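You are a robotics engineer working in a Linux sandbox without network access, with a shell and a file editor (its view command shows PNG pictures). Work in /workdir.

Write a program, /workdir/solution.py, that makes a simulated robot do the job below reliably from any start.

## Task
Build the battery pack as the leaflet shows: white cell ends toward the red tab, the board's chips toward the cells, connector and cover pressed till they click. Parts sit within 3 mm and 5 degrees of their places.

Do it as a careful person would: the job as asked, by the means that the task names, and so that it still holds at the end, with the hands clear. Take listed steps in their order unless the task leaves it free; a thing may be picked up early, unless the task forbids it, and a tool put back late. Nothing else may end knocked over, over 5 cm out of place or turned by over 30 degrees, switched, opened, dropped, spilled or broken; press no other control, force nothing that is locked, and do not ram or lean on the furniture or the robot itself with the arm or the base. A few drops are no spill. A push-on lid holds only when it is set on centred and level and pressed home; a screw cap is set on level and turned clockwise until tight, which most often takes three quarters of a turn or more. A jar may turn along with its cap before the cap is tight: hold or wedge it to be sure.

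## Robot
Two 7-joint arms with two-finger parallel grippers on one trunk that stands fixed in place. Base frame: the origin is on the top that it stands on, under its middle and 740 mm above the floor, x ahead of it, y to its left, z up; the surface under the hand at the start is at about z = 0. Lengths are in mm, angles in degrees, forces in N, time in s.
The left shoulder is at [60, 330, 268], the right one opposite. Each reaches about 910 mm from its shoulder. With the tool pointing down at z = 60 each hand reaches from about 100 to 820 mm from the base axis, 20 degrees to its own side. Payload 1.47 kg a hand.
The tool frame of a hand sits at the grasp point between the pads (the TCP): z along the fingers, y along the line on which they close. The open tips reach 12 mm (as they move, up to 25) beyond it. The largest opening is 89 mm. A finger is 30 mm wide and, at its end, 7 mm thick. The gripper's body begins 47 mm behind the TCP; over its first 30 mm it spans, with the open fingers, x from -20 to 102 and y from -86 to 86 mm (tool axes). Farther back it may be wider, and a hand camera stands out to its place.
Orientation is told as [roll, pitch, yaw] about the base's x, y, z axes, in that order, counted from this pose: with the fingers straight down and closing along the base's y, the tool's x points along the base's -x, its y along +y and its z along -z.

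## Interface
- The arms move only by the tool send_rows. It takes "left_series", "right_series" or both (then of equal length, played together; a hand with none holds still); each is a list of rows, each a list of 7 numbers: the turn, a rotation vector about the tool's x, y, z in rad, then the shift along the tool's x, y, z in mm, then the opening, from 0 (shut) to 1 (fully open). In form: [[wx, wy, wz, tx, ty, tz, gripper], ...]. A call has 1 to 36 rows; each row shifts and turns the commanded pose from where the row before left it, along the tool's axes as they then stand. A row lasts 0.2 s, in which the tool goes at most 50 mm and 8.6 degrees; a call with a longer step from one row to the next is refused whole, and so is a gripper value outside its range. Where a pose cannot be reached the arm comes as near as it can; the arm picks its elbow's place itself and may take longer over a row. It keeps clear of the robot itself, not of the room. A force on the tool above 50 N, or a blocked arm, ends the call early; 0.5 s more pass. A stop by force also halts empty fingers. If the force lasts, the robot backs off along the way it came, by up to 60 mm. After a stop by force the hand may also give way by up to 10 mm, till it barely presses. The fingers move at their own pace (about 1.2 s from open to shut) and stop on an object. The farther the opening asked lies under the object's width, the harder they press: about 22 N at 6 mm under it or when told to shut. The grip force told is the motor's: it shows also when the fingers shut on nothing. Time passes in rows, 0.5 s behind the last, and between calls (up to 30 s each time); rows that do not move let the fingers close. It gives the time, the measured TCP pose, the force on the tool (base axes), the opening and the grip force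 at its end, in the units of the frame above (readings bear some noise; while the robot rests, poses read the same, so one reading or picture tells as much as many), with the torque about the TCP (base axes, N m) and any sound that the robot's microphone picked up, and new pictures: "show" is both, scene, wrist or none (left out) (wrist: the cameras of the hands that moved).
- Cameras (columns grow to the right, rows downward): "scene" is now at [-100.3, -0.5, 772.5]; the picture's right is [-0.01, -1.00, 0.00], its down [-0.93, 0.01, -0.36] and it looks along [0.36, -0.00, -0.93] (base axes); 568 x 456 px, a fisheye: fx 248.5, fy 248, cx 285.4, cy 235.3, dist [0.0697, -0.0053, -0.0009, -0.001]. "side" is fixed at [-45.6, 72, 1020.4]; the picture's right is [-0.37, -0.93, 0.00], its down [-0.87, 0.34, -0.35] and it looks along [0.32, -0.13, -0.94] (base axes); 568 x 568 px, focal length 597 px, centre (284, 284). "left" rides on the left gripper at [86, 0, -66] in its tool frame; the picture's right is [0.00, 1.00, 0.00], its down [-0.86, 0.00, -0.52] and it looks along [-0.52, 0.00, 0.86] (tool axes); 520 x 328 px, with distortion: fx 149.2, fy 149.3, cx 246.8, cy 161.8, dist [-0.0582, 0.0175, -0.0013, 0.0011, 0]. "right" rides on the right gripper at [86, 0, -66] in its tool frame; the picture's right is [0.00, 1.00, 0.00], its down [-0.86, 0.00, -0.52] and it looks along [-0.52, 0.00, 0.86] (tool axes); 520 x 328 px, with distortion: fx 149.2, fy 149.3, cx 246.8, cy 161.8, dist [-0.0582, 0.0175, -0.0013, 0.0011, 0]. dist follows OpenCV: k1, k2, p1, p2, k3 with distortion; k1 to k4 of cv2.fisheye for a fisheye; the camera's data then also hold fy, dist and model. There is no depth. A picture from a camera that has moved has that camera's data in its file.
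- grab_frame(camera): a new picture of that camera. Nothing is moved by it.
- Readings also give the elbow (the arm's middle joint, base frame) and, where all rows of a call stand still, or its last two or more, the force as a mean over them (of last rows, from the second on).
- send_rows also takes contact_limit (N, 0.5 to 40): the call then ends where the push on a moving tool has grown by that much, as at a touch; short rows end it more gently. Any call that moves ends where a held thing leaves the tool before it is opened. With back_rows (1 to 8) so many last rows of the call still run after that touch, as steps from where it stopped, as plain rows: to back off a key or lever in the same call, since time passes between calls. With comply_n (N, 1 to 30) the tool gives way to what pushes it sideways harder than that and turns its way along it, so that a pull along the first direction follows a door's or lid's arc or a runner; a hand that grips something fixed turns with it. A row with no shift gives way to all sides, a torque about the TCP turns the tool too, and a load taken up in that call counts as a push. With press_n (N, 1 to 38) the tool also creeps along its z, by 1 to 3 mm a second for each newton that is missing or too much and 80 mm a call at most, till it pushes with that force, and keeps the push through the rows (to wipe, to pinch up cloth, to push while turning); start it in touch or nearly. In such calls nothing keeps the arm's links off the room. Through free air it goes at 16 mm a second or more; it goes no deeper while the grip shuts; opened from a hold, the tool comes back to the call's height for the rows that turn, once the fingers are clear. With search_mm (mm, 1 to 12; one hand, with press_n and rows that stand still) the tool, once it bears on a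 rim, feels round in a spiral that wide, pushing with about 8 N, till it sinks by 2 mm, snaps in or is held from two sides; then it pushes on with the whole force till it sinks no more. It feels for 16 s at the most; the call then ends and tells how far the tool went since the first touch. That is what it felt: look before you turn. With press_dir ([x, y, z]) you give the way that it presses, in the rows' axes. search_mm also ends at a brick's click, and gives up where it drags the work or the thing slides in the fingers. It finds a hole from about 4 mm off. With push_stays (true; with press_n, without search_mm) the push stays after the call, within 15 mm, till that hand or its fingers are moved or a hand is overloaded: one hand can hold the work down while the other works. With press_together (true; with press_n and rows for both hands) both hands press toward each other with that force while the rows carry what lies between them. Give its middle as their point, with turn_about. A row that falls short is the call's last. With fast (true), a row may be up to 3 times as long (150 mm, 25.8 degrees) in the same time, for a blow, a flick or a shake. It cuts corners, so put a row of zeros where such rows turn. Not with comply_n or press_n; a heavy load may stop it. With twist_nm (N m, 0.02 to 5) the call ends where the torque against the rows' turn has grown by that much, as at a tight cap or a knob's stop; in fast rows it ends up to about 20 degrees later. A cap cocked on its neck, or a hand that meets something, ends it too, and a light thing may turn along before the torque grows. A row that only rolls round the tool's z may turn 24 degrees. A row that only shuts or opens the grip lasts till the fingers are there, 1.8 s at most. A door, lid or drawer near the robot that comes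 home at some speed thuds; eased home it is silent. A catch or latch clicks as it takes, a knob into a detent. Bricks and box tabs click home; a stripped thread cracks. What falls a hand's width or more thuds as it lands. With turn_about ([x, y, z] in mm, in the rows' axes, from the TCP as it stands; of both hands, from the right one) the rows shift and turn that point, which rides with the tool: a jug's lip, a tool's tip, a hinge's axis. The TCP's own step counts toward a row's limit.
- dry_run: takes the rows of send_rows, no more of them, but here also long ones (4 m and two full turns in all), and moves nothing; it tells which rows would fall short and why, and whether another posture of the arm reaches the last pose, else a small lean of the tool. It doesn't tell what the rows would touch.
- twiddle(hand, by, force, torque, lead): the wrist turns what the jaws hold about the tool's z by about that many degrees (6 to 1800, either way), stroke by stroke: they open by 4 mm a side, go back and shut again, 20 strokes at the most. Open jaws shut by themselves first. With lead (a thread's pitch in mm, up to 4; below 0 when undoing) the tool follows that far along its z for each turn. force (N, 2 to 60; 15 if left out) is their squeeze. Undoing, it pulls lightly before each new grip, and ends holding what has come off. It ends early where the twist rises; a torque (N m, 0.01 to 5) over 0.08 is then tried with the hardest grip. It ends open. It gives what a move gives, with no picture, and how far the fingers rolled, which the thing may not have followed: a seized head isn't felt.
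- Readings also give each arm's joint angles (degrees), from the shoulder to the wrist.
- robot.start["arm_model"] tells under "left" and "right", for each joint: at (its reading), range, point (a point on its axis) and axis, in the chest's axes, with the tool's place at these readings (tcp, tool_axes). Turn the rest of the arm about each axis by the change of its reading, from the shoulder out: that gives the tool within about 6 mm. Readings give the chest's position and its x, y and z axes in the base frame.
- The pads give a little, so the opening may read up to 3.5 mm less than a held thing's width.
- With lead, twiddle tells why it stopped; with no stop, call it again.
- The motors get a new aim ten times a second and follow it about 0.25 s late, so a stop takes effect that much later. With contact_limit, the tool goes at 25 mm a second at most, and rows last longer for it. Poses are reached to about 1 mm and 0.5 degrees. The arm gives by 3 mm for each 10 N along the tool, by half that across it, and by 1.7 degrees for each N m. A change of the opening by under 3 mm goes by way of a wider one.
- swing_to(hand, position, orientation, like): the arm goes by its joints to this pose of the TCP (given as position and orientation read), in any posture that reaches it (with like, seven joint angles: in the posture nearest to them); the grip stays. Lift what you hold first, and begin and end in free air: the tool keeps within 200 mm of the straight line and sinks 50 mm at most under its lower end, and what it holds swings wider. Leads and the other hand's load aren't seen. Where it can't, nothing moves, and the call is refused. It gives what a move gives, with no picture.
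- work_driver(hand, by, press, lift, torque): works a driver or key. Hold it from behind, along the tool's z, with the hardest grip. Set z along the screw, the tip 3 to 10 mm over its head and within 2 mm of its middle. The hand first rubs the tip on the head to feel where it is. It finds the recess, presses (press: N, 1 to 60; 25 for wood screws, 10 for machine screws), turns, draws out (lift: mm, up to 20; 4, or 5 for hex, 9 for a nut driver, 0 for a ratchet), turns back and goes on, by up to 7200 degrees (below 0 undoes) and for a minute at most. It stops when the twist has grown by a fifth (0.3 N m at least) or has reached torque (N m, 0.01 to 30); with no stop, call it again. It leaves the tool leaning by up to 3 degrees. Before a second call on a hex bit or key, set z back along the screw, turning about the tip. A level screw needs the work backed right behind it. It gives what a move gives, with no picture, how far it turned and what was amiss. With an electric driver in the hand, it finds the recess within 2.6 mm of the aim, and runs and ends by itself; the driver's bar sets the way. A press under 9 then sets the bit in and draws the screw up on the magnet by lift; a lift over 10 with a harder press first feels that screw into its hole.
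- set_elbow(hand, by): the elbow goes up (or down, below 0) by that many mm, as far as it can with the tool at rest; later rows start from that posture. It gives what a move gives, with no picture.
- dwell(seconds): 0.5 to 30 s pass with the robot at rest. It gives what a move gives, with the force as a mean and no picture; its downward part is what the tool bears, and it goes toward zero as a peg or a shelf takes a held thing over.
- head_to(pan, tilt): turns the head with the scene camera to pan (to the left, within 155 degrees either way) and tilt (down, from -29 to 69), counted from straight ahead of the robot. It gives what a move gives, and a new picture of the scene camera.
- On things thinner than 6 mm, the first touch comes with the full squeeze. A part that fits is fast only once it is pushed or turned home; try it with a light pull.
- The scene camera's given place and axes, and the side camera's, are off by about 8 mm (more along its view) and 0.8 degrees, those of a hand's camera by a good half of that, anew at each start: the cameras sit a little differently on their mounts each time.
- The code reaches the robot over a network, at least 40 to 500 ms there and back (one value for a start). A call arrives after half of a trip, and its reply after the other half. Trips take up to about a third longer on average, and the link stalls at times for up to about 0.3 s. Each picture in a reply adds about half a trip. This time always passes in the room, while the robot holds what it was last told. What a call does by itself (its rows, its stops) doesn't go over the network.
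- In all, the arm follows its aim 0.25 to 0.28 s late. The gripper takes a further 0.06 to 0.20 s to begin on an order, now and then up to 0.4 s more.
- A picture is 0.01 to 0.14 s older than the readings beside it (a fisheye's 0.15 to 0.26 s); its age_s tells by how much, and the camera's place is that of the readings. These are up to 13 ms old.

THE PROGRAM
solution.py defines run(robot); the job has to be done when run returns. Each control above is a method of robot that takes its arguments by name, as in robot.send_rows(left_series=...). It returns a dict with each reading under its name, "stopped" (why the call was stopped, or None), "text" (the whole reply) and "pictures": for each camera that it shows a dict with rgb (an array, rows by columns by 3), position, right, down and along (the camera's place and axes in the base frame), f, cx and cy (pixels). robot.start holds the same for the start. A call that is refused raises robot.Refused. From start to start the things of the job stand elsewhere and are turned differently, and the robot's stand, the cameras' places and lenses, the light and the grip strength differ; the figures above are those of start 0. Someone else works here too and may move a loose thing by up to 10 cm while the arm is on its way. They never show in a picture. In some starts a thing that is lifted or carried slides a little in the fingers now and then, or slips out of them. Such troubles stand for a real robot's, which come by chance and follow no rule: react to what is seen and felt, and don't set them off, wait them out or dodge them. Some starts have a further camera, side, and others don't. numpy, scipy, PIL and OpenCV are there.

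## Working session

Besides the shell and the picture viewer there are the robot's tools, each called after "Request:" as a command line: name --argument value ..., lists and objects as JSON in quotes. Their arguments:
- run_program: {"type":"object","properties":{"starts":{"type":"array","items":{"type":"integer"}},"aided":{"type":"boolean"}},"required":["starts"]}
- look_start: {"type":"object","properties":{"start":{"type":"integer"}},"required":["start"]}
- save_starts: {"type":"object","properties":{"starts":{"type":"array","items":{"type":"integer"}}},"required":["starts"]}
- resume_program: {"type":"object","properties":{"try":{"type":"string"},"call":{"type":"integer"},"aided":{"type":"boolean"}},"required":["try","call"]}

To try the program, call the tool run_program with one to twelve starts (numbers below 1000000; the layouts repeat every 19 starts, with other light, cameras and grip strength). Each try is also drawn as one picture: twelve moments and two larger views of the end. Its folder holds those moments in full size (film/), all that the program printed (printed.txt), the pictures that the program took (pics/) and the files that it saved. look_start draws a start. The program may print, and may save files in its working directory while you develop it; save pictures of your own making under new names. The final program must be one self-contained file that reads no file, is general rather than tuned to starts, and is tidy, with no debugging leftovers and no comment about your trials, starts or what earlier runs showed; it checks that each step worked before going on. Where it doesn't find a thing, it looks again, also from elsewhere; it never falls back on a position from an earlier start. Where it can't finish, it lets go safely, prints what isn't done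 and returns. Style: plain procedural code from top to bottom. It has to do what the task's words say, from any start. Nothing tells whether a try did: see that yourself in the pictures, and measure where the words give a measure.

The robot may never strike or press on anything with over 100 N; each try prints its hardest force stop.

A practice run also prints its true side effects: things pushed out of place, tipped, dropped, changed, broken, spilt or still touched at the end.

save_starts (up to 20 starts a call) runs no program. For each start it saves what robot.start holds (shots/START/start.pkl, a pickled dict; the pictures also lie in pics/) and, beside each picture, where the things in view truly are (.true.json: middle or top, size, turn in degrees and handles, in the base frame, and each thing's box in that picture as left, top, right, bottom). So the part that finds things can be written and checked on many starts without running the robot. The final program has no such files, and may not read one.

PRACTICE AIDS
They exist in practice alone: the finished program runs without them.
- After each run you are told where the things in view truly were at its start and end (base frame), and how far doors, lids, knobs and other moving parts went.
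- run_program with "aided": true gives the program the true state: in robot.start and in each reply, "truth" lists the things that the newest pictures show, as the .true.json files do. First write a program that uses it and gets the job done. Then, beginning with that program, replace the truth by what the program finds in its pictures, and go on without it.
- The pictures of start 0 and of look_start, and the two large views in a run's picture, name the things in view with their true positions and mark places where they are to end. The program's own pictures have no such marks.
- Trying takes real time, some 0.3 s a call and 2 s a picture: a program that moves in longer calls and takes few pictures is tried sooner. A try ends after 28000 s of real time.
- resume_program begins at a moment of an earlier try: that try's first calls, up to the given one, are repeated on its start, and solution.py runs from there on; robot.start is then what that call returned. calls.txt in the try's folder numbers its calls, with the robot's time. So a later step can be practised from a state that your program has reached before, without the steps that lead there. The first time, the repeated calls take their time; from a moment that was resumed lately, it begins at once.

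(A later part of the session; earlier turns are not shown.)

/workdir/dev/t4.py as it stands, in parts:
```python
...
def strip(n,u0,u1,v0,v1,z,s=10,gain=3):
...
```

Request:
run_program --starts '[278,279,280,281,282,283,284,285,286,287,288,289]'

```text
start 278: the program ran to its end; ended at 712 s after 492 calls; force stops 0; side effects: none; picture: runs/055_start278/film.png
truly, at the start (base frame, mm): battery shell middle [158.0, 75.0, 6.0], turned 75.0 degrees; battery cell middle [215.0, 324.0, 9.0], turned -132.0 degrees; battery cell middle [306.0, 129.0, 9.0], turned -126.0 degrees; battery cell middle [295.0, -15.0, 9.0], turned 5.0 degrees; battery cell middle [329.0, 359.0, 13.0], turned 85.0 degrees; battery cell middle [430.0, 434.0, 9.0], turned -65.0 degrees; battery cell middle [181.0, 417.0, 9.0], turned -103.0 degrees; contact plate middle [247.0, -185.0, 13.0], turned -97.0 degrees; contact plate middle [242.0, -225.0, 13.0], turned -97.0 degrees; contact plate middle [237.0, -265.0, 13.0], turned -97.0 degrees; contact plate middle [232.0, -304.0, 13.0], turned -97.0 degrees; protection board middle [304.0, -253.0, 13.0], turned -97.0 degrees; connector block middle [232.0, -116.0, 8.0], turned 132.0 degrees; battery cover middle [415.0, 42.0, 10.0], turned -90.0 degrees; ribbed cell holder middle [356.0, 298.0, 4.0], turned -91.0 degrees; leaflet middle [566.0, 96.0, 133.0], turned -87.0 degrees
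truly, at the end (base frame, mm): battery shell middle [172.0, 50.0, 6.0], turned 75.0 degrees; battery cell middle [191.0, 112.0, 12.0], turned 76.0 degrees; battery cell middle [153.0, -30.0, 12.0], turned 76.0 degrees; battery cell middle [174.0, -36.0, 12.0], turned 75.0 degrees; battery cell middle [194.0, 36.0, 12.0], turned 75.0 degrees; battery cell middle [172.0, 41.0, 12.0], turned 75.0 degrees; battery cell middle [213.0, 107.0, 12.0], turned 75.0 degrees; contact plate middle [174.0, 2.0, 12.0], turned -105.0 degrees; contact plate middle [154.0, -69.0, 12.0], turned -105.0 degrees; contact plate middle [192.0, 74.0, 12.0], turned -105.0 degrees; contact plate middle [211.0, 145.0, 12.0], turned -105.0 degrees; protection board middle [160.0, 44.0, 12.0], turned 75.0 degrees; connector block middle [159.0, 107.0, 11.0], turned 75.0 degrees; battery cover middle [181.0, 39.0, 16.0], turned 75.0 degrees
Setback: the board did not go home.

start 279: the program ran to its end; ended at 713 s after 455 calls; force stops 0; side effects: none; picture: runs/055_start279/film.png
truly, at the start (base frame, mm): battery shell middle [208.0, 96.0, 6.0], turned -136.0 degrees; battery cell middle [353.0, 356.0, 13.0], turned 121.0 degrees; battery cell middle [519.0, 379.0, 9.0], turned -35.0 degrees; battery cell middle [437.0, 326.0, 9.0], turned 28.0 degrees; battery cell middle [269.0, 221.0, 9.0], turned -145.0 degrees; battery cell middle [165.0, 389.0, 9.0], turned -11.0 degrees; battery cell middle [48.0, 229.0, 9.0], turned 62.0 degrees; contact plate middle [323.0, -104.0, 13.0], turned -101.0 degrees; contact plate middle [316.0, -143.0, 13.0], turned -101.0 degrees; contact plate middle [308.0, -182.0, 13.0], turned -101.0 degrees; contact plate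 middle [301.0, -222.0, 13.0], turned -101.0 degrees; protection board middle [376.0, -175.0, 13.0], turned -101.0 degrees; connector block middle [226.0, -169.0, 8.0], turned 131.0 degrees; battery cover middle [384.0, 92.0, 10.0], turned -95.0 degrees; slotted plate holder middle [337.0, -167.0, 5.0], turned -101.0 degrees; ribbed cell holder middle [320.0, 352.0, 4.0], turned -90.0 degrees
truly, at the end (base frame, mm): battery shell middle [209.0, 94.0, 6.0], turned -135.0 degrees; battery cell middle [198.0, 118.0, 12.0], turned -135.0 degrees; battery cell middle [266.0, 154.0, 12.0], turned -135.0 degrees; battery cell middle [214.0, 102.0, 12.0], turned -135.0 degrees; battery cell middle [250.0, 170.0, 12.0], turned -135.0 degrees; battery cell middle [161.0, 50.0, 12.0], turned -136.0 degrees; battery cell middle [145.0, 65.0, 12.0], turned -135.0 degrees; contact plate middle [285.0, 187.0, 12.0], turned -135.0 degrees; contact plate middle [232.0, 136.0, 12.0], turned -135.0 degrees; contact plate middle [179.0, 84.0, 12.0], turned 45.0 degrees; contact plate middle [127.0, 31.0, 12.0], turned 45.0 degrees; protection board middle [223.0, 93.0, 12.0], turned -135.0 degrees; connector block middle [192.0, 38.0, 11.0], turned -135.0 degrees; battery cover middle [207.0, 108.0, 16.0], turned -135.0 degrees
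Setback: there is no room for the fingers at the cell.
Setback: the cell is not where it was last seen.
Setback: the cell lies otherwise than it seemed.

start 280: the program ran to its end; ended at 664 s after 422 calls; force stops 0; side effects: none; picture: runs/055_start280/film.png
truly, at the start (base frame, mm): battery shell middle [351.0, -16.0, 6.0], turned -90.0 degrees; battery cell middle [463.0, 418.0, 9.0], turned -74.0 degrees; battery cell middle [390.0, 387.0, 9.0], turned -140.0 degrees; battery cell middle [137.0, 146.0, 9.0], turned -159.0 degrees; battery cell middle [232.0, 116.0, 9.0], turned 17.0 degrees; battery cell middle [490.0, 184.0, 9.0], turned 59.0 degrees; battery cell middle [345.0, 286.0, 13.0], turned 95.0 degrees; contact plate middle [286.0, -197.0, 13.0], turned -122.0 degrees; contact plate middle [265.0, -231.0, 13.0], turned -122.0 degrees; contact plate middle [244.0, -265.0, 13.0], turned -122.0 degrees; contact plate middle [223.0, -299.0, 13.0], turned -122.0 degrees; protection board middle [310.0, -282.0, 13.0], turned -122.0 degrees; connector block middle [272.0, 69.0, 8.0], turned -6.0 degrees; battery cover middle [445.0, 2.0, 10.0], turned -96.0 degrees; ribbed cell holder middle [374.0, 241.0, 4.0], turned -85.0 degrees; leaflet middle [604.0, 7.0, 133.0], turned -92.0 degrees
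truly, at the end (base frame, mm): battery shell middle [353.0, -19.0, 6.0], turned -91.0 degrees; battery cell middle [352.0, 64.0, 12.0], turned -91.0 degrees; battery cell middle [329.0, 64.0, 12.0], turned -91.0 degrees; battery cell middle [350.0, -84.0, 12.0], turned -91.0 degrees; battery cell middle [328.0, -10.0, 12.0], turned -91.0 degrees; battery cell middle [327.0, -84.0, 12.0], turned -91.0 degrees; battery cell middle [351.0, -11.0, 12.0], turned -91.0 degrees; contact plate middle [340.0, -47.0, 12.0], turned -90.0 degrees; contact plate middle [341.0, 27.0, 12.0], turned -90.0 degrees; contact plate middle [341.0, 100.0, 12.0], turned -90.0 degrees; contact plate middle [339.0, -121.0, 12.0], turned 89.0 degrees; protection board middle [364.0, -10.0, 12.0], turned -91.0 degrees; connector block middle [380.0, -71.0, 11.0], turned 89.0 degrees; battery cover middle [342.0, -10.0, 16.0], turned -91.0 degrees

start 281: the program ran to its end; ended at 653 s after 426 calls; force stops 0; side effects: none; picture: runs/055_start281/film.png
truly, at the start (base frame, mm): battery shell middle [302.0, -42.0, 6.0], turned -84.0 degrees; battery cell middle [179.0, 148.0, 9.0], turned 79.0 degrees; battery cell middle [481.0, -18.0, 9.0], turned 61.0 degrees; battery cell middle [398.0, 4.0, 9.0], turned -125.0 degrees; battery cell middle [158.0, 373.0, 9.0], turned 50.0 degrees; battery cell middle [470.0, 274.0, 9.0], turned 111.0 degrees; battery cell middle [94.0, 222.0, 9.0], turned -127.0 degrees; contact plate middle [335.0, -241.0, 13.0], turned -111.0 degrees; contact plate middle [320.0, -279.0, 13.0], turned -111.0 degrees; contact plate middle [306.0, -316.0, 13.0], turned -111.0 degrees; contact plate middle [291.0, -353.0, 13.0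], turned -111.0 degrees; protection board middle [374.0, -321.0, 13.0], turned -111.0 degrees; connector block middle [166.0, -205.0, 8.0], turned 73.0 degrees; battery cover middle [201.0, -23.0, 10.0], turned 93.0 degrees; leaflet middle [629.0, -8.0, 133.0], turned -90.0 degrees; slotted plate holder middle [336.0, -306.0, 5.0], turned -111.0 degrees
truly, at the end (base frame, mm): battery shell middle [304.0, -44.0, 6.0], turned -83.0 degrees; battery cell middle [270.0, 35.0, 12.0], turned -83.0 degrees; battery cell middle [300.0, -35.0, 12.0], turned -83.0 degrees; battery cell middle [292.0, 38.0, 12.0], turned -83.0 degrees; battery cell middle [288.0, -111.0, 12.0], turned -83.0 degrees; battery cell middle [278.0, -38.0, 12.0], turned -83.0 degrees; battery cell middle [310.0, -108.0, 12.0], turned -83.0 degrees; contact plate middle [277.0, 73.0, 12.0], turned -83.0 degrees; contact plate middle [285.0, 0.0, 12.0], turned 97.0 degrees; contact plate middle [294.0, -73.0, 12.0], turned 97.0 degrees; contact plate middle [303.0, -147.0, 12.0], turned -83.0 degrees; protection board middle [313.0, -34.0, 12.0], turned -83.0 degrees; connector block middle [338.0, -91.0, 11.0], turned -83.0 degrees; battery cover middle [292.0, -36.0, 16.0], turned 97.0 degrees

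start 282: the program ran to its end; ended at 600 s after 405 calls; force stops 0; side effects: none; picture: runs/055_start282/film.png
truly, at the start (base frame, mm): battery shell middle [364.0, 10.0, 6.0], turned -96.0 degrees; battery cell middle [205.0, 106.0, 9.0], turned -11.0 degrees; battery cell middle [289.0, 436.0, 9.0], turned 116.0 degrees; battery cell middle [212.0, 231.0, 9.0], turned -94.0 degrees; battery cell middle [169.0, -16.0, 9.0], turned 75.0 degrees; battery cell middle [485.0, 234.0, 9.0], turned -92.0 degrees; battery cell middle [440.0, 382.0, 9.0], turned 46.0 degrees; contact plate middle [366.0, -185.0, 13.0], turned -94.0 degrees; contact plate middle [363.0, -225.0, 13.0], turned -94.0 degrees; contact plate middle [360.0, -265.0, 13.0], turned -94.0 degrees; contact plate middle [358.0, -305.0, 13.0], turned -94.0 degrees; protection board middle [427.0, -250.0, 13.0], turned -94.0 degrees; connector block middle [235.0, -347.0, 8.0], turned -117.0 degrees; battery cover middle [472.0, -3.0, 10.0], turned -91.0 degrees; ribbed cell holder middle [370.0, 252.0, 4.0], turned -90.0 degrees; leaflet middle [629.0, -8.0, 133.0], turned -90.0 degrees
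truly, at the end (base frame, mm): battery shell middle [365.0, 10.0, 6.0], turned -95.0 degrees; battery cell middle [371.0, 93.0, 12.0], turned -95.0 degrees; battery cell middle [357.0, -55.0, 12.0], turned -95.0 degrees; battery cell middle [349.0, 95.0, 12.0], turned -95.0 degrees; battery cell middle [364.0, 19.0, 12.0], turned -95.0 degrees; battery cell middle [334.0, -53.0, 12.0], turned -95.0 degrees; battery cell middle [342.0, 20.0, 12.0], turned -95.0 degrees; contact plate middle [363.0, 130.0, 12.0], turned -95.0 degrees; contact plate middle [356.0, 57.0, 12.0], turned 85.0 degrees; contact plate middle [349.0, -17.0, 12.0], turned 85.0 degrees; contact plate middle [342.0, -91.0, 12.0], turned -95.0 degrees; protection board middle [377.0, 18.0, 12.0], turned -96.0 degrees; connector block middle [388.0, -44.0, 11.0], turned -95.0 degrees; battery cover middle [355.0, 19.0, 16.0], turned 85.0 degrees

start 283: the program ran to its end; ended at 611 s after 415 calls; force stops 0; side effects: none; picture: runs/055_start283/film.png
truly, at the start (base frame, mm): battery shell middle [323.0, 15.0, 6.0], turned -91.0 degrees; battery cell middle [72.0, 131.0, 9.0], turned -35.0 degrees; battery cell middle [110.0, 419.0, 9.0], turned 177.0 degrees; battery cell middle [537.0, 372.0, 9.0], turned -2.0 degrees; battery cell middle [116.0, 68.0, 9.0], turned 11.0 degrees; battery cell middle [222.0, 74.0, 9.0], turned -86.0 degrees; battery cell middle [455.0, 349.0, 9.0], turned 58.0 degrees; contact plate middle [235.0, -164.0, 13.0], turned -119.0 degrees; contact plate middle [215.0, -199.0, 13.0], turned -119.0 degrees; contact plate middle [196.0, -234.0, 13.0], turned -119.0 degrees; contact plate middle [177.0, -269.0, 13.0], turned -119.0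 degrees; protection board middle [263.0, -248.0, 13.0], turned -119.0 degrees; connector block middle [149.0, -50.0, 8.0], turned -156.0 degrees; battery cover middle [410.0, 36.0, 10.0], turned -89.0 degrees; leaflet middle [565.0, 51.0, 133.0], turned -90.0 degrees; ribbed cell holder middle [320.0, 302.0, 4.0], turned -90.0 degrees
truly, at the end (base frame, mm): battery shell middle [324.0, 15.0, 6.0], turned -91.0 degrees; battery cell middle [320.0, -50.0, 12.0], turned -91.0 degrees; battery cell middle [297.0, -50.0, 12.0], turned -91.0 degrees; battery cell middle [322.0, 97.0, 12.0], turned -91.0 degrees; battery cell middle [299.0, 24.0, 12.0], turned -91.0 degrees; battery cell middle [300.0, 97.0, 12.0], turned -91.0 degrees; battery cell middle [321.0, 23.0, 12.0], turned -91.0 degrees; contact plate middle [311.0, 61.0, 12.0], turned -91.0 degrees; contact plate middle [313.0, 135.0, 12.0], turned 89.0 degrees; contact plate middle [310.0, -13.0, 12.0], turned 89.0 degrees; contact plate middle [309.0, -87.0, 12.0], turned -91.0 degrees; protection board middle [334.0, 24.0, 12.0], turned -91.0 degrees; connector block middle [350.0, -37.0, 11.0], turned -91.0 degrees; battery cover middle [313.0, 24.0, 16.0], turned -91.0 degrees

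start 284: the program ran to its end; ended at 639 s after 435 calls; force stops 0; side effects: none; picture: runs/055_start284/film.png
truly, at the start (base frame, mm): battery shell middle [301.0, -157.0, 6.0], turned -86.0 degrees; battery cell middle [79.0, 100.0, 9.0], turned -128.0 degrees; battery cell middle [309.0, 312.0, 9.0], turned 156.0 degrees; battery cell middle [436.0, 148.0, 9.0], turned 101.0 degrees; battery cell middle [212.0, 166.0, 9.0], turned -108.0 degrees; battery cell middle [78.0, -60.0, 9.0], turned -55.0 degrees; battery cell middle [183.0, -175.0, 9.0], turned -54.0 degrees; contact plate middle [307.0, -341.0, 13.0], turned -83.0 degrees; contact plate middle [312.0, -381.0, 13.0], turned -83.0 degrees; contact plate middle [317.0, -420.0, 13.0], turned -83.0 degrees; contact plate middle [321.0, -460.0, 13.0], turned -83.0 degrees; protection board middle [379.0, -393.0, 13.0], turned -83.0 degrees; connector block middle [213.0, -310.0, 8.0], turned 59.0 degrees; battery cover middle [408.0, -86.0, 10.0], turned -91.0 degrees; leaflet middle [558.0, -149.0, 133.0], turned -89.0 degrees; slotted plate holder middle [339.0, -397.0, 5.0], turned -83.0 degrees
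truly, at the end (base frame, mm): battery shell middle [303.0, -158.0, 6.0], turned -86.0 degrees; battery cell middle [305.0, -223.0, 12.0], turned -86.0 degrees; battery cell middle [277.0, -151.0, 12.0], turned -86.0 degrees; battery cell middle [273.0, -77.0, 12.0], turned -86.0 degrees; battery cell middle [295.0, -75.0, 12.0], turned -86.0 degrees; battery cell middle [284.0, -225.0, 12.0], turned -86.0 degrees; battery cell middle [300.0, -150.0, 12.0], turned -86.0 degrees; contact plate middle [298.0, -261.0, 12.0], turned -86.0 degrees; contact plate middle [292.0, -187.0, 12.0], turned -85.0 degrees; contact plate middle [286.0, -113.0, 12.0], turned -86.0 degrees; contact plate middle [281.0, -40.0, 12.0], turned -86.0 degrees; protection board middle [313.0, -148.0, 12.0], turned -86.0 degrees; connector block middle [335.0, -207.0, 11.0], turned -85.0 degrees; battery cover middle [291.0, -150.0, 16.0], turned -86.0 degrees

start 285: the program ran to its end; ended at 756 s after 522 calls; force stops 0; side effects: none; picture: runs/055_start285/film.png
truly, at the start (base frame, mm): battery shell middle [148.0, -144.0, 6.0], turned 6.0 degrees; battery cell middle [495.0, 131.0, 9.0], turned 122.0 degrees; battery cell middle [368.0, -108.0, 9.0], turned -176.0 degrees; battery cell middle [173.0, 16.0, 9.0], turned 141.0 degrees; battery cell middle [254.0, 53.0, 9.0], turned 57.0 degrees; battery cell middle [320.0, -15.0, 9.0], turned 100.0 degrees; battery cell middle [539.0, 158.0, 9.0], turned 167.0 degrees; contact plate middle [346.0, -334.0, 13.0], turned -97.0 degrees; contact plate middle [341.0, -373.0, 13.0], turned -97.0 degrees; contact plate middle [336.0, -413.0, 13.0], turned -97.0 degrees; contact plate middle [331.0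, -453.0, 13.0], turned -97.0 degrees; protection board middle [403.0, -401.0, 13.0], turned -97.0 degrees; connector block middle [381.0, -246.0, 8.0], turned 38.0 degrees; battery cover middle [465.0, -108.0, 10.0], turned -90.0 degrees; leaflet middle [610.0, -89.0, 133.0], turned -91.0 degrees; slotted plate holder middle [364.0, -396.0, 5.0], turned -97.0 degrees
truly, at the end (base frame, mm): battery shell middle [215.0, -157.0, 6.0], turned -37.0 degrees; battery cell middle [252.0, -216.0, 12.0], turned -37.0 degrees; battery cell middle [135.0, -128.0, 12.0], turned -37.0 degrees; battery cell middle [194.0, -172.0, 12.0], turned -37.0 degrees; battery cell middle [207.0, -154.0, 12.0], turned -37.0 degrees; battery cell middle [147.0, -110.0, 12.0], turned -36.0 degrees; battery cell middle [266.0, -198.0, 12.0], turned -37.0 degrees; contact plate middle [171.0, -140.0, 12.0], turned -37.0 degrees; contact plate middle [112.0, -97.0, 12.0], turned -37.0 degrees; contact plate middle [230.0, -184.0, 12.0], turned -37.0 degrees; contact plate middle [289.0, -229.0, 12.0], turned -37.0 degrees; protection board middle [214.0, -144.0, 12.0], turned -37.0 degrees; connector block middle [273.0, -166.0, 11.0], turned 144.0 degrees; battery cover middle [202.0, -161.0, 16.0], turned -37.0 degrees
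Setback: the shell is not where it was last seen.
Setback: the board slipped from the hand.

start 286: the program ran to its end; ended at 836 s after 539 calls; force stops 0; side effects: none; picture: runs/055_start286/film.png
truly, at the start (base frame, mm): battery shell middle [304.0, -126.0, 6.0], turned -99.0 degrees; battery cell middle [112.0, 15.0, 9.0], turned -136.0 degrees; battery cell middle [196.0, 256.0, 9.0], turned 138.0 degrees; battery cell middle [402.0, 320.0, 9.0], turned 152.0 degrees; battery cell middle [161.0, 142.0, 9.0], turned -149.0 degrees; battery cell middle [436.0, 32.0, 9.0], turned 170.0 degrees; battery cell middle [468.0, 118.0, 9.0], turned 101.0 degrees; contact plate middle [360.0, -307.0, 13.0], turned -95.0 degrees; contact plate middle [356.0, -347.0, 13.0], turned -95.0 degrees; contact plate middle [353.0, -387.0, 13.0], turned -95.0 degrees; contact plate middle [350.0, -427.0, 13.0], turned -95.0 degrees; protection board middle [419.0, -372.0, 13.0], turned -95.0 degrees; connector block middle [232.0, -399.0, 8.0], turned -148.0 degrees; battery cover middle [431.0, -138.0, 10.0], turned -93.0 degrees; leaflet middle [579.0, -108.0, 133.0], turned -90.0 degrees; slotted plate holder middle [380.0, -369.0, 5.0], turned -95.0 degrees
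truly, at the end (base frame, mm): battery shell middle [304.0, -128.0, 6.0], turned -99.0 degrees; battery cell middle [281.0, -116.0, 12.0], turned -99.0 degrees; battery cell middle [269.0, -189.0, 12.0], turned -99.0 degrees; battery cell middle [294.0, -43.0, 12.0], turned -99.0 degrees; battery cell middle [316.0, -47.0, 12.0], turned -99.0 degrees; battery cell middle [303.0, -119.0, 12.0], turned -99.0 degrees; battery cell middle [292.0, -192.0, 12.0], turned -99.0 degrees; contact plate middle [298.0, -81.0, 12.0], turned -99.0 degrees; contact plate middle [286.0, -154.0, 12.0], turned -99.0 degrees; contact plate middle [275.0, -227.0, 12.0], turned 81.0 degrees; contact plate middle [311.0, -8.0, 12.0], turned 81.0 degrees; protection board middle [316.0, -121.0, 12.0], turned -99.0 degrees; connector block middle [324.0, -183.0, 11.0], turned -99.0 degrees; battery cover middle [295.0, -118.0, 16.0], turned -99.0 degrees
Setback: the plate slipped from the hand.
Setback: the cell did not drop into its bay.
Setback: the fingers did not get down to the connector.

start 287: the program ran to its end; ended at 709 s after 430 calls; force stops 0; side effects: none; picture: runs/055_start287/film.png
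truly, at the start (base frame, mm): battery shell middle [372.0, -119.0, 6.0], turned -96.0 degrees; battery cell middle [221.0, -78.0, 9.0], turned 46.0 degrees; battery cell middle [250.0, 43.0, 9.0], turned -56.0 degrees; battery cell middle [190.0, 220.0, 9.0], turned 45.0 degrees; battery cell middle [488.0, 162.0, 9.0], turned 4.0 degrees; battery cell middle [480.0, 291.0, 9.0], turned 172.0 degrees; battery cell middle [293.0, 341.0, 9.0], turned -32.0 degrees; contact plate middle [373.0, -343.0, 13.0], turned -124.0 degrees; contact plate middle [351.0, -376.0, 13.0], turned -124.0 degrees; contact plate middle [329.0, -409.0, 13.0], turned -124.0 degrees; contact plate middle [307.0, -443.0, 13.0], turned -124.0 degrees; protection board middle [394.0, -429.0, 13.0], turned -124.0 degrees; connector block middle [276.0, -198.0, 8.0], turned -123.0 degrees; battery cover middle [472.0, -97.0, 10.0], turned -92.0 degrees; leaflet middle [622.0, -126.0, 133.0], turned -88.0 degrees; slotted plate holder middle [361.0, -407.0, 5.0], turned -124.0 degrees
truly, at the end (base frame, mm): battery shell middle [376.0, -117.0, 6.0], turned -96.0 degrees; battery cell middle [353.0, -105.0, 12.0], turned -96.0 degrees; battery cell middle [383.0, -34.0, 12.0], turned -96.0 degrees; battery cell middle [361.0, -32.0, 12.0], turned -96.0 degrees; battery cell middle [375.0, -107.0, 12.0], turned -96.0 degrees; battery cell middle [366.0, -181.0, 12.0], turned -96.0 degrees; battery cell middle [345.0, -179.0, 12.0], turned -96.0 degrees; contact plate middle [376.0, 3.0, 12.0], turned 84.0 degrees; contact plate middle [367.0, -70.0, 12.0], turned -96.0 degrees; contact plate middle [359.0, -143.0, 12.0], turned -96.0 degrees; contact plate middle [351.0, -217.0, 12.0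], turned -96.0 degrees; protection board middle [387.0, -109.0, 12.0], turned -96.0 degrees; connector block middle [398.0, -171.0, 11.0], turned 84.0 degrees; battery cover middle [366.0, -107.0, 16.0], turned -96.0 degrees
Setback: the fingers did not get down to the cell.
Setback: the connector is not where it was last seen.

start 288: the program ran to its end; ended at 856 s after 481 calls; force stops 0; side effects: none; picture: runs/055_start288/film.png
truly, at the start (base frame, mm): battery shell middle [373.0, 4.0, 6.0], turned -94.0 degrees; battery cell middle [376.0, 186.0, 9.0], turned 174.0 degrees; battery cell middle [238.0, 154.0, 9.0], turned -108.0 degrees; battery cell middle [634.0, 348.0, 9.0], turned 134.0 degrees; battery cell middle [400.0, 433.0, 9.0], turned 55.0 degrees; battery cell middle [295.0, 37.0, 9.0], turned 83.0 degrees; battery cell middle [528.0, 318.0, 9.0], turned -172.0 degrees; contact plate middle [287.0, -195.0, 13.0], turned -108.0 degrees; contact plate middle [275.0, -233.0, 13.0], turned -108.0 degrees; contact plate middle [262.0, -271.0, 13.0], turned -108.0 degrees; contact plate middle [250.0, -309.0, 13.0], turned -108.0 degrees; protection board middle [330.0, -272.0, 13.0], turned -108.0 degrees; connector block middle [539.0, -229.0, 8.0], turned -50.0 degrees; battery cover middle [470.0, 42.0, 10.0], turned -92.0 degrees; ribbed cell holder middle [370.0, 302.0, 4.0], turned -90.0 degrees; leaflet middle [618.0, 31.0, 133.0], turned -91.0 degrees
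truly, at the end (base frame, mm): battery shell middle [375.0, 5.0, 6.0], turned -94.0 degrees; battery cell middle [351.0, 15.0, 12.0], turned -94.0 degrees; battery cell middle [368.0, -59.0, 12.0], turned -94.0 degrees; battery cell middle [346.0, -58.0, 12.0], turned -94.0 degrees; battery cell middle [356.0, 88.0, 12.0], turned -94.0 degrees; battery cell middle [378.0, 87.0, 12.0], turned -93.0 degrees; battery cell middle [374.0, 13.0, 12.0], turned -94.0 degrees; contact plate middle [369.0, 125.0, 12.0], turned 86.0 degrees; contact plate middle [360.0, -23.0, 12.0], turned 86.0 degrees; contact plate middle [365.0, 51.0, 12.0], turned -94.0 degrees; contact plate middle [355.0, -96.0, 12.0], turned -94.0 degrees; protection board middle [386.0, 13.0, 12.0], turned -94.0 degrees; connector block middle [399.0, -48.0, 11.0], turned -94.0 degrees; battery cover middle [364.0, 14.0, 16.0], turned -94.0 degrees
Setback: the cell slipped from the hand.
Setback: the cell did not drop into its bay.
Setback: the cover was 12 mm off centre in the fingers.

start 289: the program ran to its end; ended at 697 s after 475 calls; force stops 0; side effects: none; picture: runs/055_start289/film.png
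truly, at the start (base frame, mm): battery shell middle [352.0, 16.0, 6.0], turned -95.0 degrees; battery cell middle [154.0, 198.0, 9.0], turned -122.0 degrees; battery cell middle [229.0, 140.0, 9.0], turned 91.0 degrees; battery cell middle [503.0, 311.0, 9.0], turned -170.0 degrees; battery cell middle [486.0, 163.0, 9.0], turned -138.0 degrees; battery cell middle [254.0, 22.0, 9.0], turned 8.0 degrees; battery cell middle [418.0, 207.0, 13.0], turned -90.0 degrees; contact plate middle [257.0, -245.0, 13.0], turned -97.0 degrees; contact plate middle [252.0, -285.0, 13.0], turned -97.0 degrees; contact plate middle [247.0, -325.0, 13.0], turned -97.0 degrees; contact plate middle [242.0, -364.0, 13.0], turned -97.0 degrees; protection board middle [314.0, -313.0, 13.0], turned -97.0 degrees; connector block middle [189.0, -94.0, 8.0], turned 109.0 degrees; battery cover middle [472.0, -11.0, 10.0], turned -93.0 degrees; ribbed cell holder middle [370.0, 252.0, 4.0], turned -90.0 degrees; slotted plate holder middle [274.0, -308.0, 5.0], turned -97.0 degrees
truly, at the end (base frame, mm): battery shell middle [352.0, 15.0, 6.0], turned -95.0 degrees; battery cell middle [329.0, 26.0, 12.0], turned -95.0 degrees; battery cell middle [357.0, 98.0, 12.0], turned -95.0 degrees; battery cell middle [344.0, -50.0, 12.0], turned -95.0 degrees; battery cell middle [323.0, -48.0, 12.0], turned -95.0 degrees; battery cell middle [335.0, 100.0, 12.0], turned -95.0 degrees; battery cell middle [350.0, 24.0, 12.0], turned -95.0 degrees; contact plate middle [343.0, 62.0, 12.0], turned -95.0 degrees; contact plate middle [348.0, 135.0, 12.0], turned -95.0 degrees; contact plate middle [336.0, -12.0, 12.0], turned -95.0 degrees; contact plate middle [331.0, -85.0, 12.0], turned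 -95.0 degrees; protection board middle [363.0, 23.0, 12.0], turned -95.0 degrees; connector block middle [375.0, -38.0, 11.0], turned -95.0 degrees; battery cover middle [342.0, 25.0, 16.0], turned -95.0 degrees
Setback: the plate slipped from the hand.
Setback: the plate slipped from the hand.
Setback: the cover was 16 mm off centre in the fingers.
Setback: the cover is not where it was last seen.
```

```bash
cd /workdir/dev; ls ../runs/055_start278; cat > ver2.py <<'E'
import numpy as np,sys,re
SE={'cell':[(x,y,12) for x in(-74,0,74) for y in(8.5,-12.5)],'plate':[(x,-2,12) for x in(-111,-37,37,111)],'board':[(0,21.8,12)],'conn':[(60,39.3,11)],'cover':[(0,0,15.5)]}
K=['cell']*6+['plate']*4+['board','conn','cover']
for line in sys.stdin:
    if not line.strip(): continue
    s,*t=line.split()
    A=np.array(t,float).reshape(14,4); a=np.radians(A[0,3]); R=np.array([[np.cos(a),-np.sin(a)],[np.sin(a),np.cos(a)]]); o=A[0,:2]+R@(-8.5,-11.2); used=set(); worst=(0,''); wy=0
    for k,r in zip(K,A[1:]):
        p=np.r_[(r[:2]-o)@R,r[2]]; d=[np.linalg.norm(p-q) for q in SE[k]]; used.add((k,int(np.argmin(d)))); worst=max(worst,(min(d),k))
        m=360 if k in('cell','board') else 180; wy=max(wy,abs((r[3]-A[0,3]+m/2)%m-m/2))
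    print(s,'seats',len(used),'worst %.1f mm (%s)'%worst,'yaw',wy)
E
python3 ver2.py <<'E'
278 172 50 6 75 191 112 12 76 153 -30 12 76 174 -36 12 75 194 36 12 75 172 41 12 75 213 107 12 75 174 2 12 -105 154 -69 12 -105 192 74 12 -105 211 145 12 -105 160 44 12 75 159 107 11 75 181 39 16 75
279 209 94 6 -135 198 118 12 -135 266 154 12 -135 214 102 12 -135 250 170 12 -135 161 50 12 -136 145 65 12 -135 285 187 12 -135 232 136 12 -135 179 84 12 45 127 31 12 45 223 93 12 -135 192 38 11 -135 207 108 16 -135
280 353 -19 6 -91 352 64 12 -91 329 64 12 -91 350 -84 12 -91 328 -10 12 -91 327 -84 12 -91 351 -11 12 -91 340 -47 12 -90 341 27 12 -90 341 100 12 -90 339 -121 12 89 364 -10 12 -91 380 -71 11 89 342 -10 16 -91
281 304 -44 6 -83 270 35 12 -83 300 -35 12 -83 292 38 12 -83 288 -111 12 -83 278 -38 12 -83 310 -108 12 -83 277 73 12 -83 285 0 12 97 294 -73 12 97 303 -147 12 -83 313 -34 12 -83 338 -91 11 -83 292 -36 16 97
282 365 10 6 -95 371 93 12 -95 357 -55 12 -95 349 95 12 -95 364 19 12 -95 334 -53 12 -95 342 20 12 -95 363 130 12 -95 356 57 12 85 349 -17 12 85 342 -91 12 -95 377 18 12 -96 388 -44 11 -95 355 19 16 85
283 324 15 6 -91 320 -50 12 -91 297 -50 12 -91 322 97 12 -91 299 24 12 -91 300 97 12 -91 321 23 12 -91 311 61 12 -91 313 135 12 89 310 -13 12 89 309 -87 12 -91 334 24 12 -91 350 -37 11 -91 313 24 16 -91
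284 303 -158 6 -86 305 -223 12 -86 277 -151 12 -86 273 -77 12 -86 295 -75 12 -86 284 -225 12 -86 300 -150 12 -86 298 -261 12 -86 292 -187 12 -85 286 -113 12 -86 281 -40 12 -86 313 -148 12 -86 335 -207 11 -85 291 -150 16 -86
285 215 -157 6 -37 252 -216 12 -37 135 -128 12 -37 194 -172 12 -37 207 -154 12 -37 147 -110 12 -36 266 -198 12 -37 171 -140 12 -37 112 -97 12 -37 230 -184 12 -37 289 -229 12 -37 214 -144 12 -37 273 -166 11 144 202 -161 16 -37
286 304 -128 6 -99 281 -116 12 -99 269 -189 12 -99 294 -43 12 -99 316 -47 12 -99 303 -119 12 -99 292 -192 12 -99 298 -81 12 -99 286 -154 12 -99 275 -227 12 81 311 -8 12 81 316 -121 12 -99 324 -183 11 -99 295 -118 16 -99
287 376 -117 6 -96 353 -105 12 -96 383 -34 12 -96 361 -32 12 -96 375 -107 12 -96 366 -181 12 -96 345 -179 12 -96 376 3 12 84 367 -70 12 -96 359 -143 12 -96 351 -217 12 -96 387 -109 12 -96 398 -171 11 84 366 -107 16 -96
288 375 5 6 -94 351 15 12 -94 368 -59 12 -94 346 -58 12 -94 356 88 12 -94 378 87 12 -93 374 13 12 -94 369 125 12 86 360 -23 12 86 365 51 12 -94 355 -96 12 -94 386 13 12 -94 399 -48 11 -94 364 14 16 -94
289 352 15 6 -95 329 26 12 -95 357 98 12 -95 344 -50 12 -95 323 -48 12 -95 335 100 12 -95 350 24 12 -95 343 62 12 -95 348 135 12 -95 336 -12 12 -95 331 -85 12 -95 363 23 12 -95 375 -38 11 -95 342 25 16 -95
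E
for s in 278 281 285 289; do echo $s; grep -c -i click ../runs/055_start$s/calls.txt; done; head -5 ../runs/055_start278/calls.txt
```

```text
calls.txt
film
film.png
pics
printed.txt
solution.py
278 seats 13 worst 1.4 mm (cell) yaw 1.0
279 seats 13 worst 1.3 mm (cell) yaw 1.0
280 seats 13 worst 1.7 mm (cell) yaw 1.0
281 seats 13 worst 1.5 mm (cell) yaw 0
282 seats 13 worst 1.7 mm (cell) yaw 1.0
283 seats 13 worst 2.2 mm (cell) yaw 0
284 seats 13 worst 1.8 mm (cell) yaw 1.0
285 seats 13 worst 1.7 mm (cell) yaw 1.0
286 seats 13 worst 2.0 mm (cell) yaw 0
287 seats 13 worst 1.5 mm (cell) yaw 0
288 seats 13 worst 1.5 mm (cell) yaw 1.0
289 seats 13 worst 1.4 mm (plate) yaw 0
278
0
281
0
285
0
289
0
1 1.2 s head_to
2 3.5 s swing_to
3 5.6 s swing_to
4 6.6 s head_to
5 13.2 s swing_to
```

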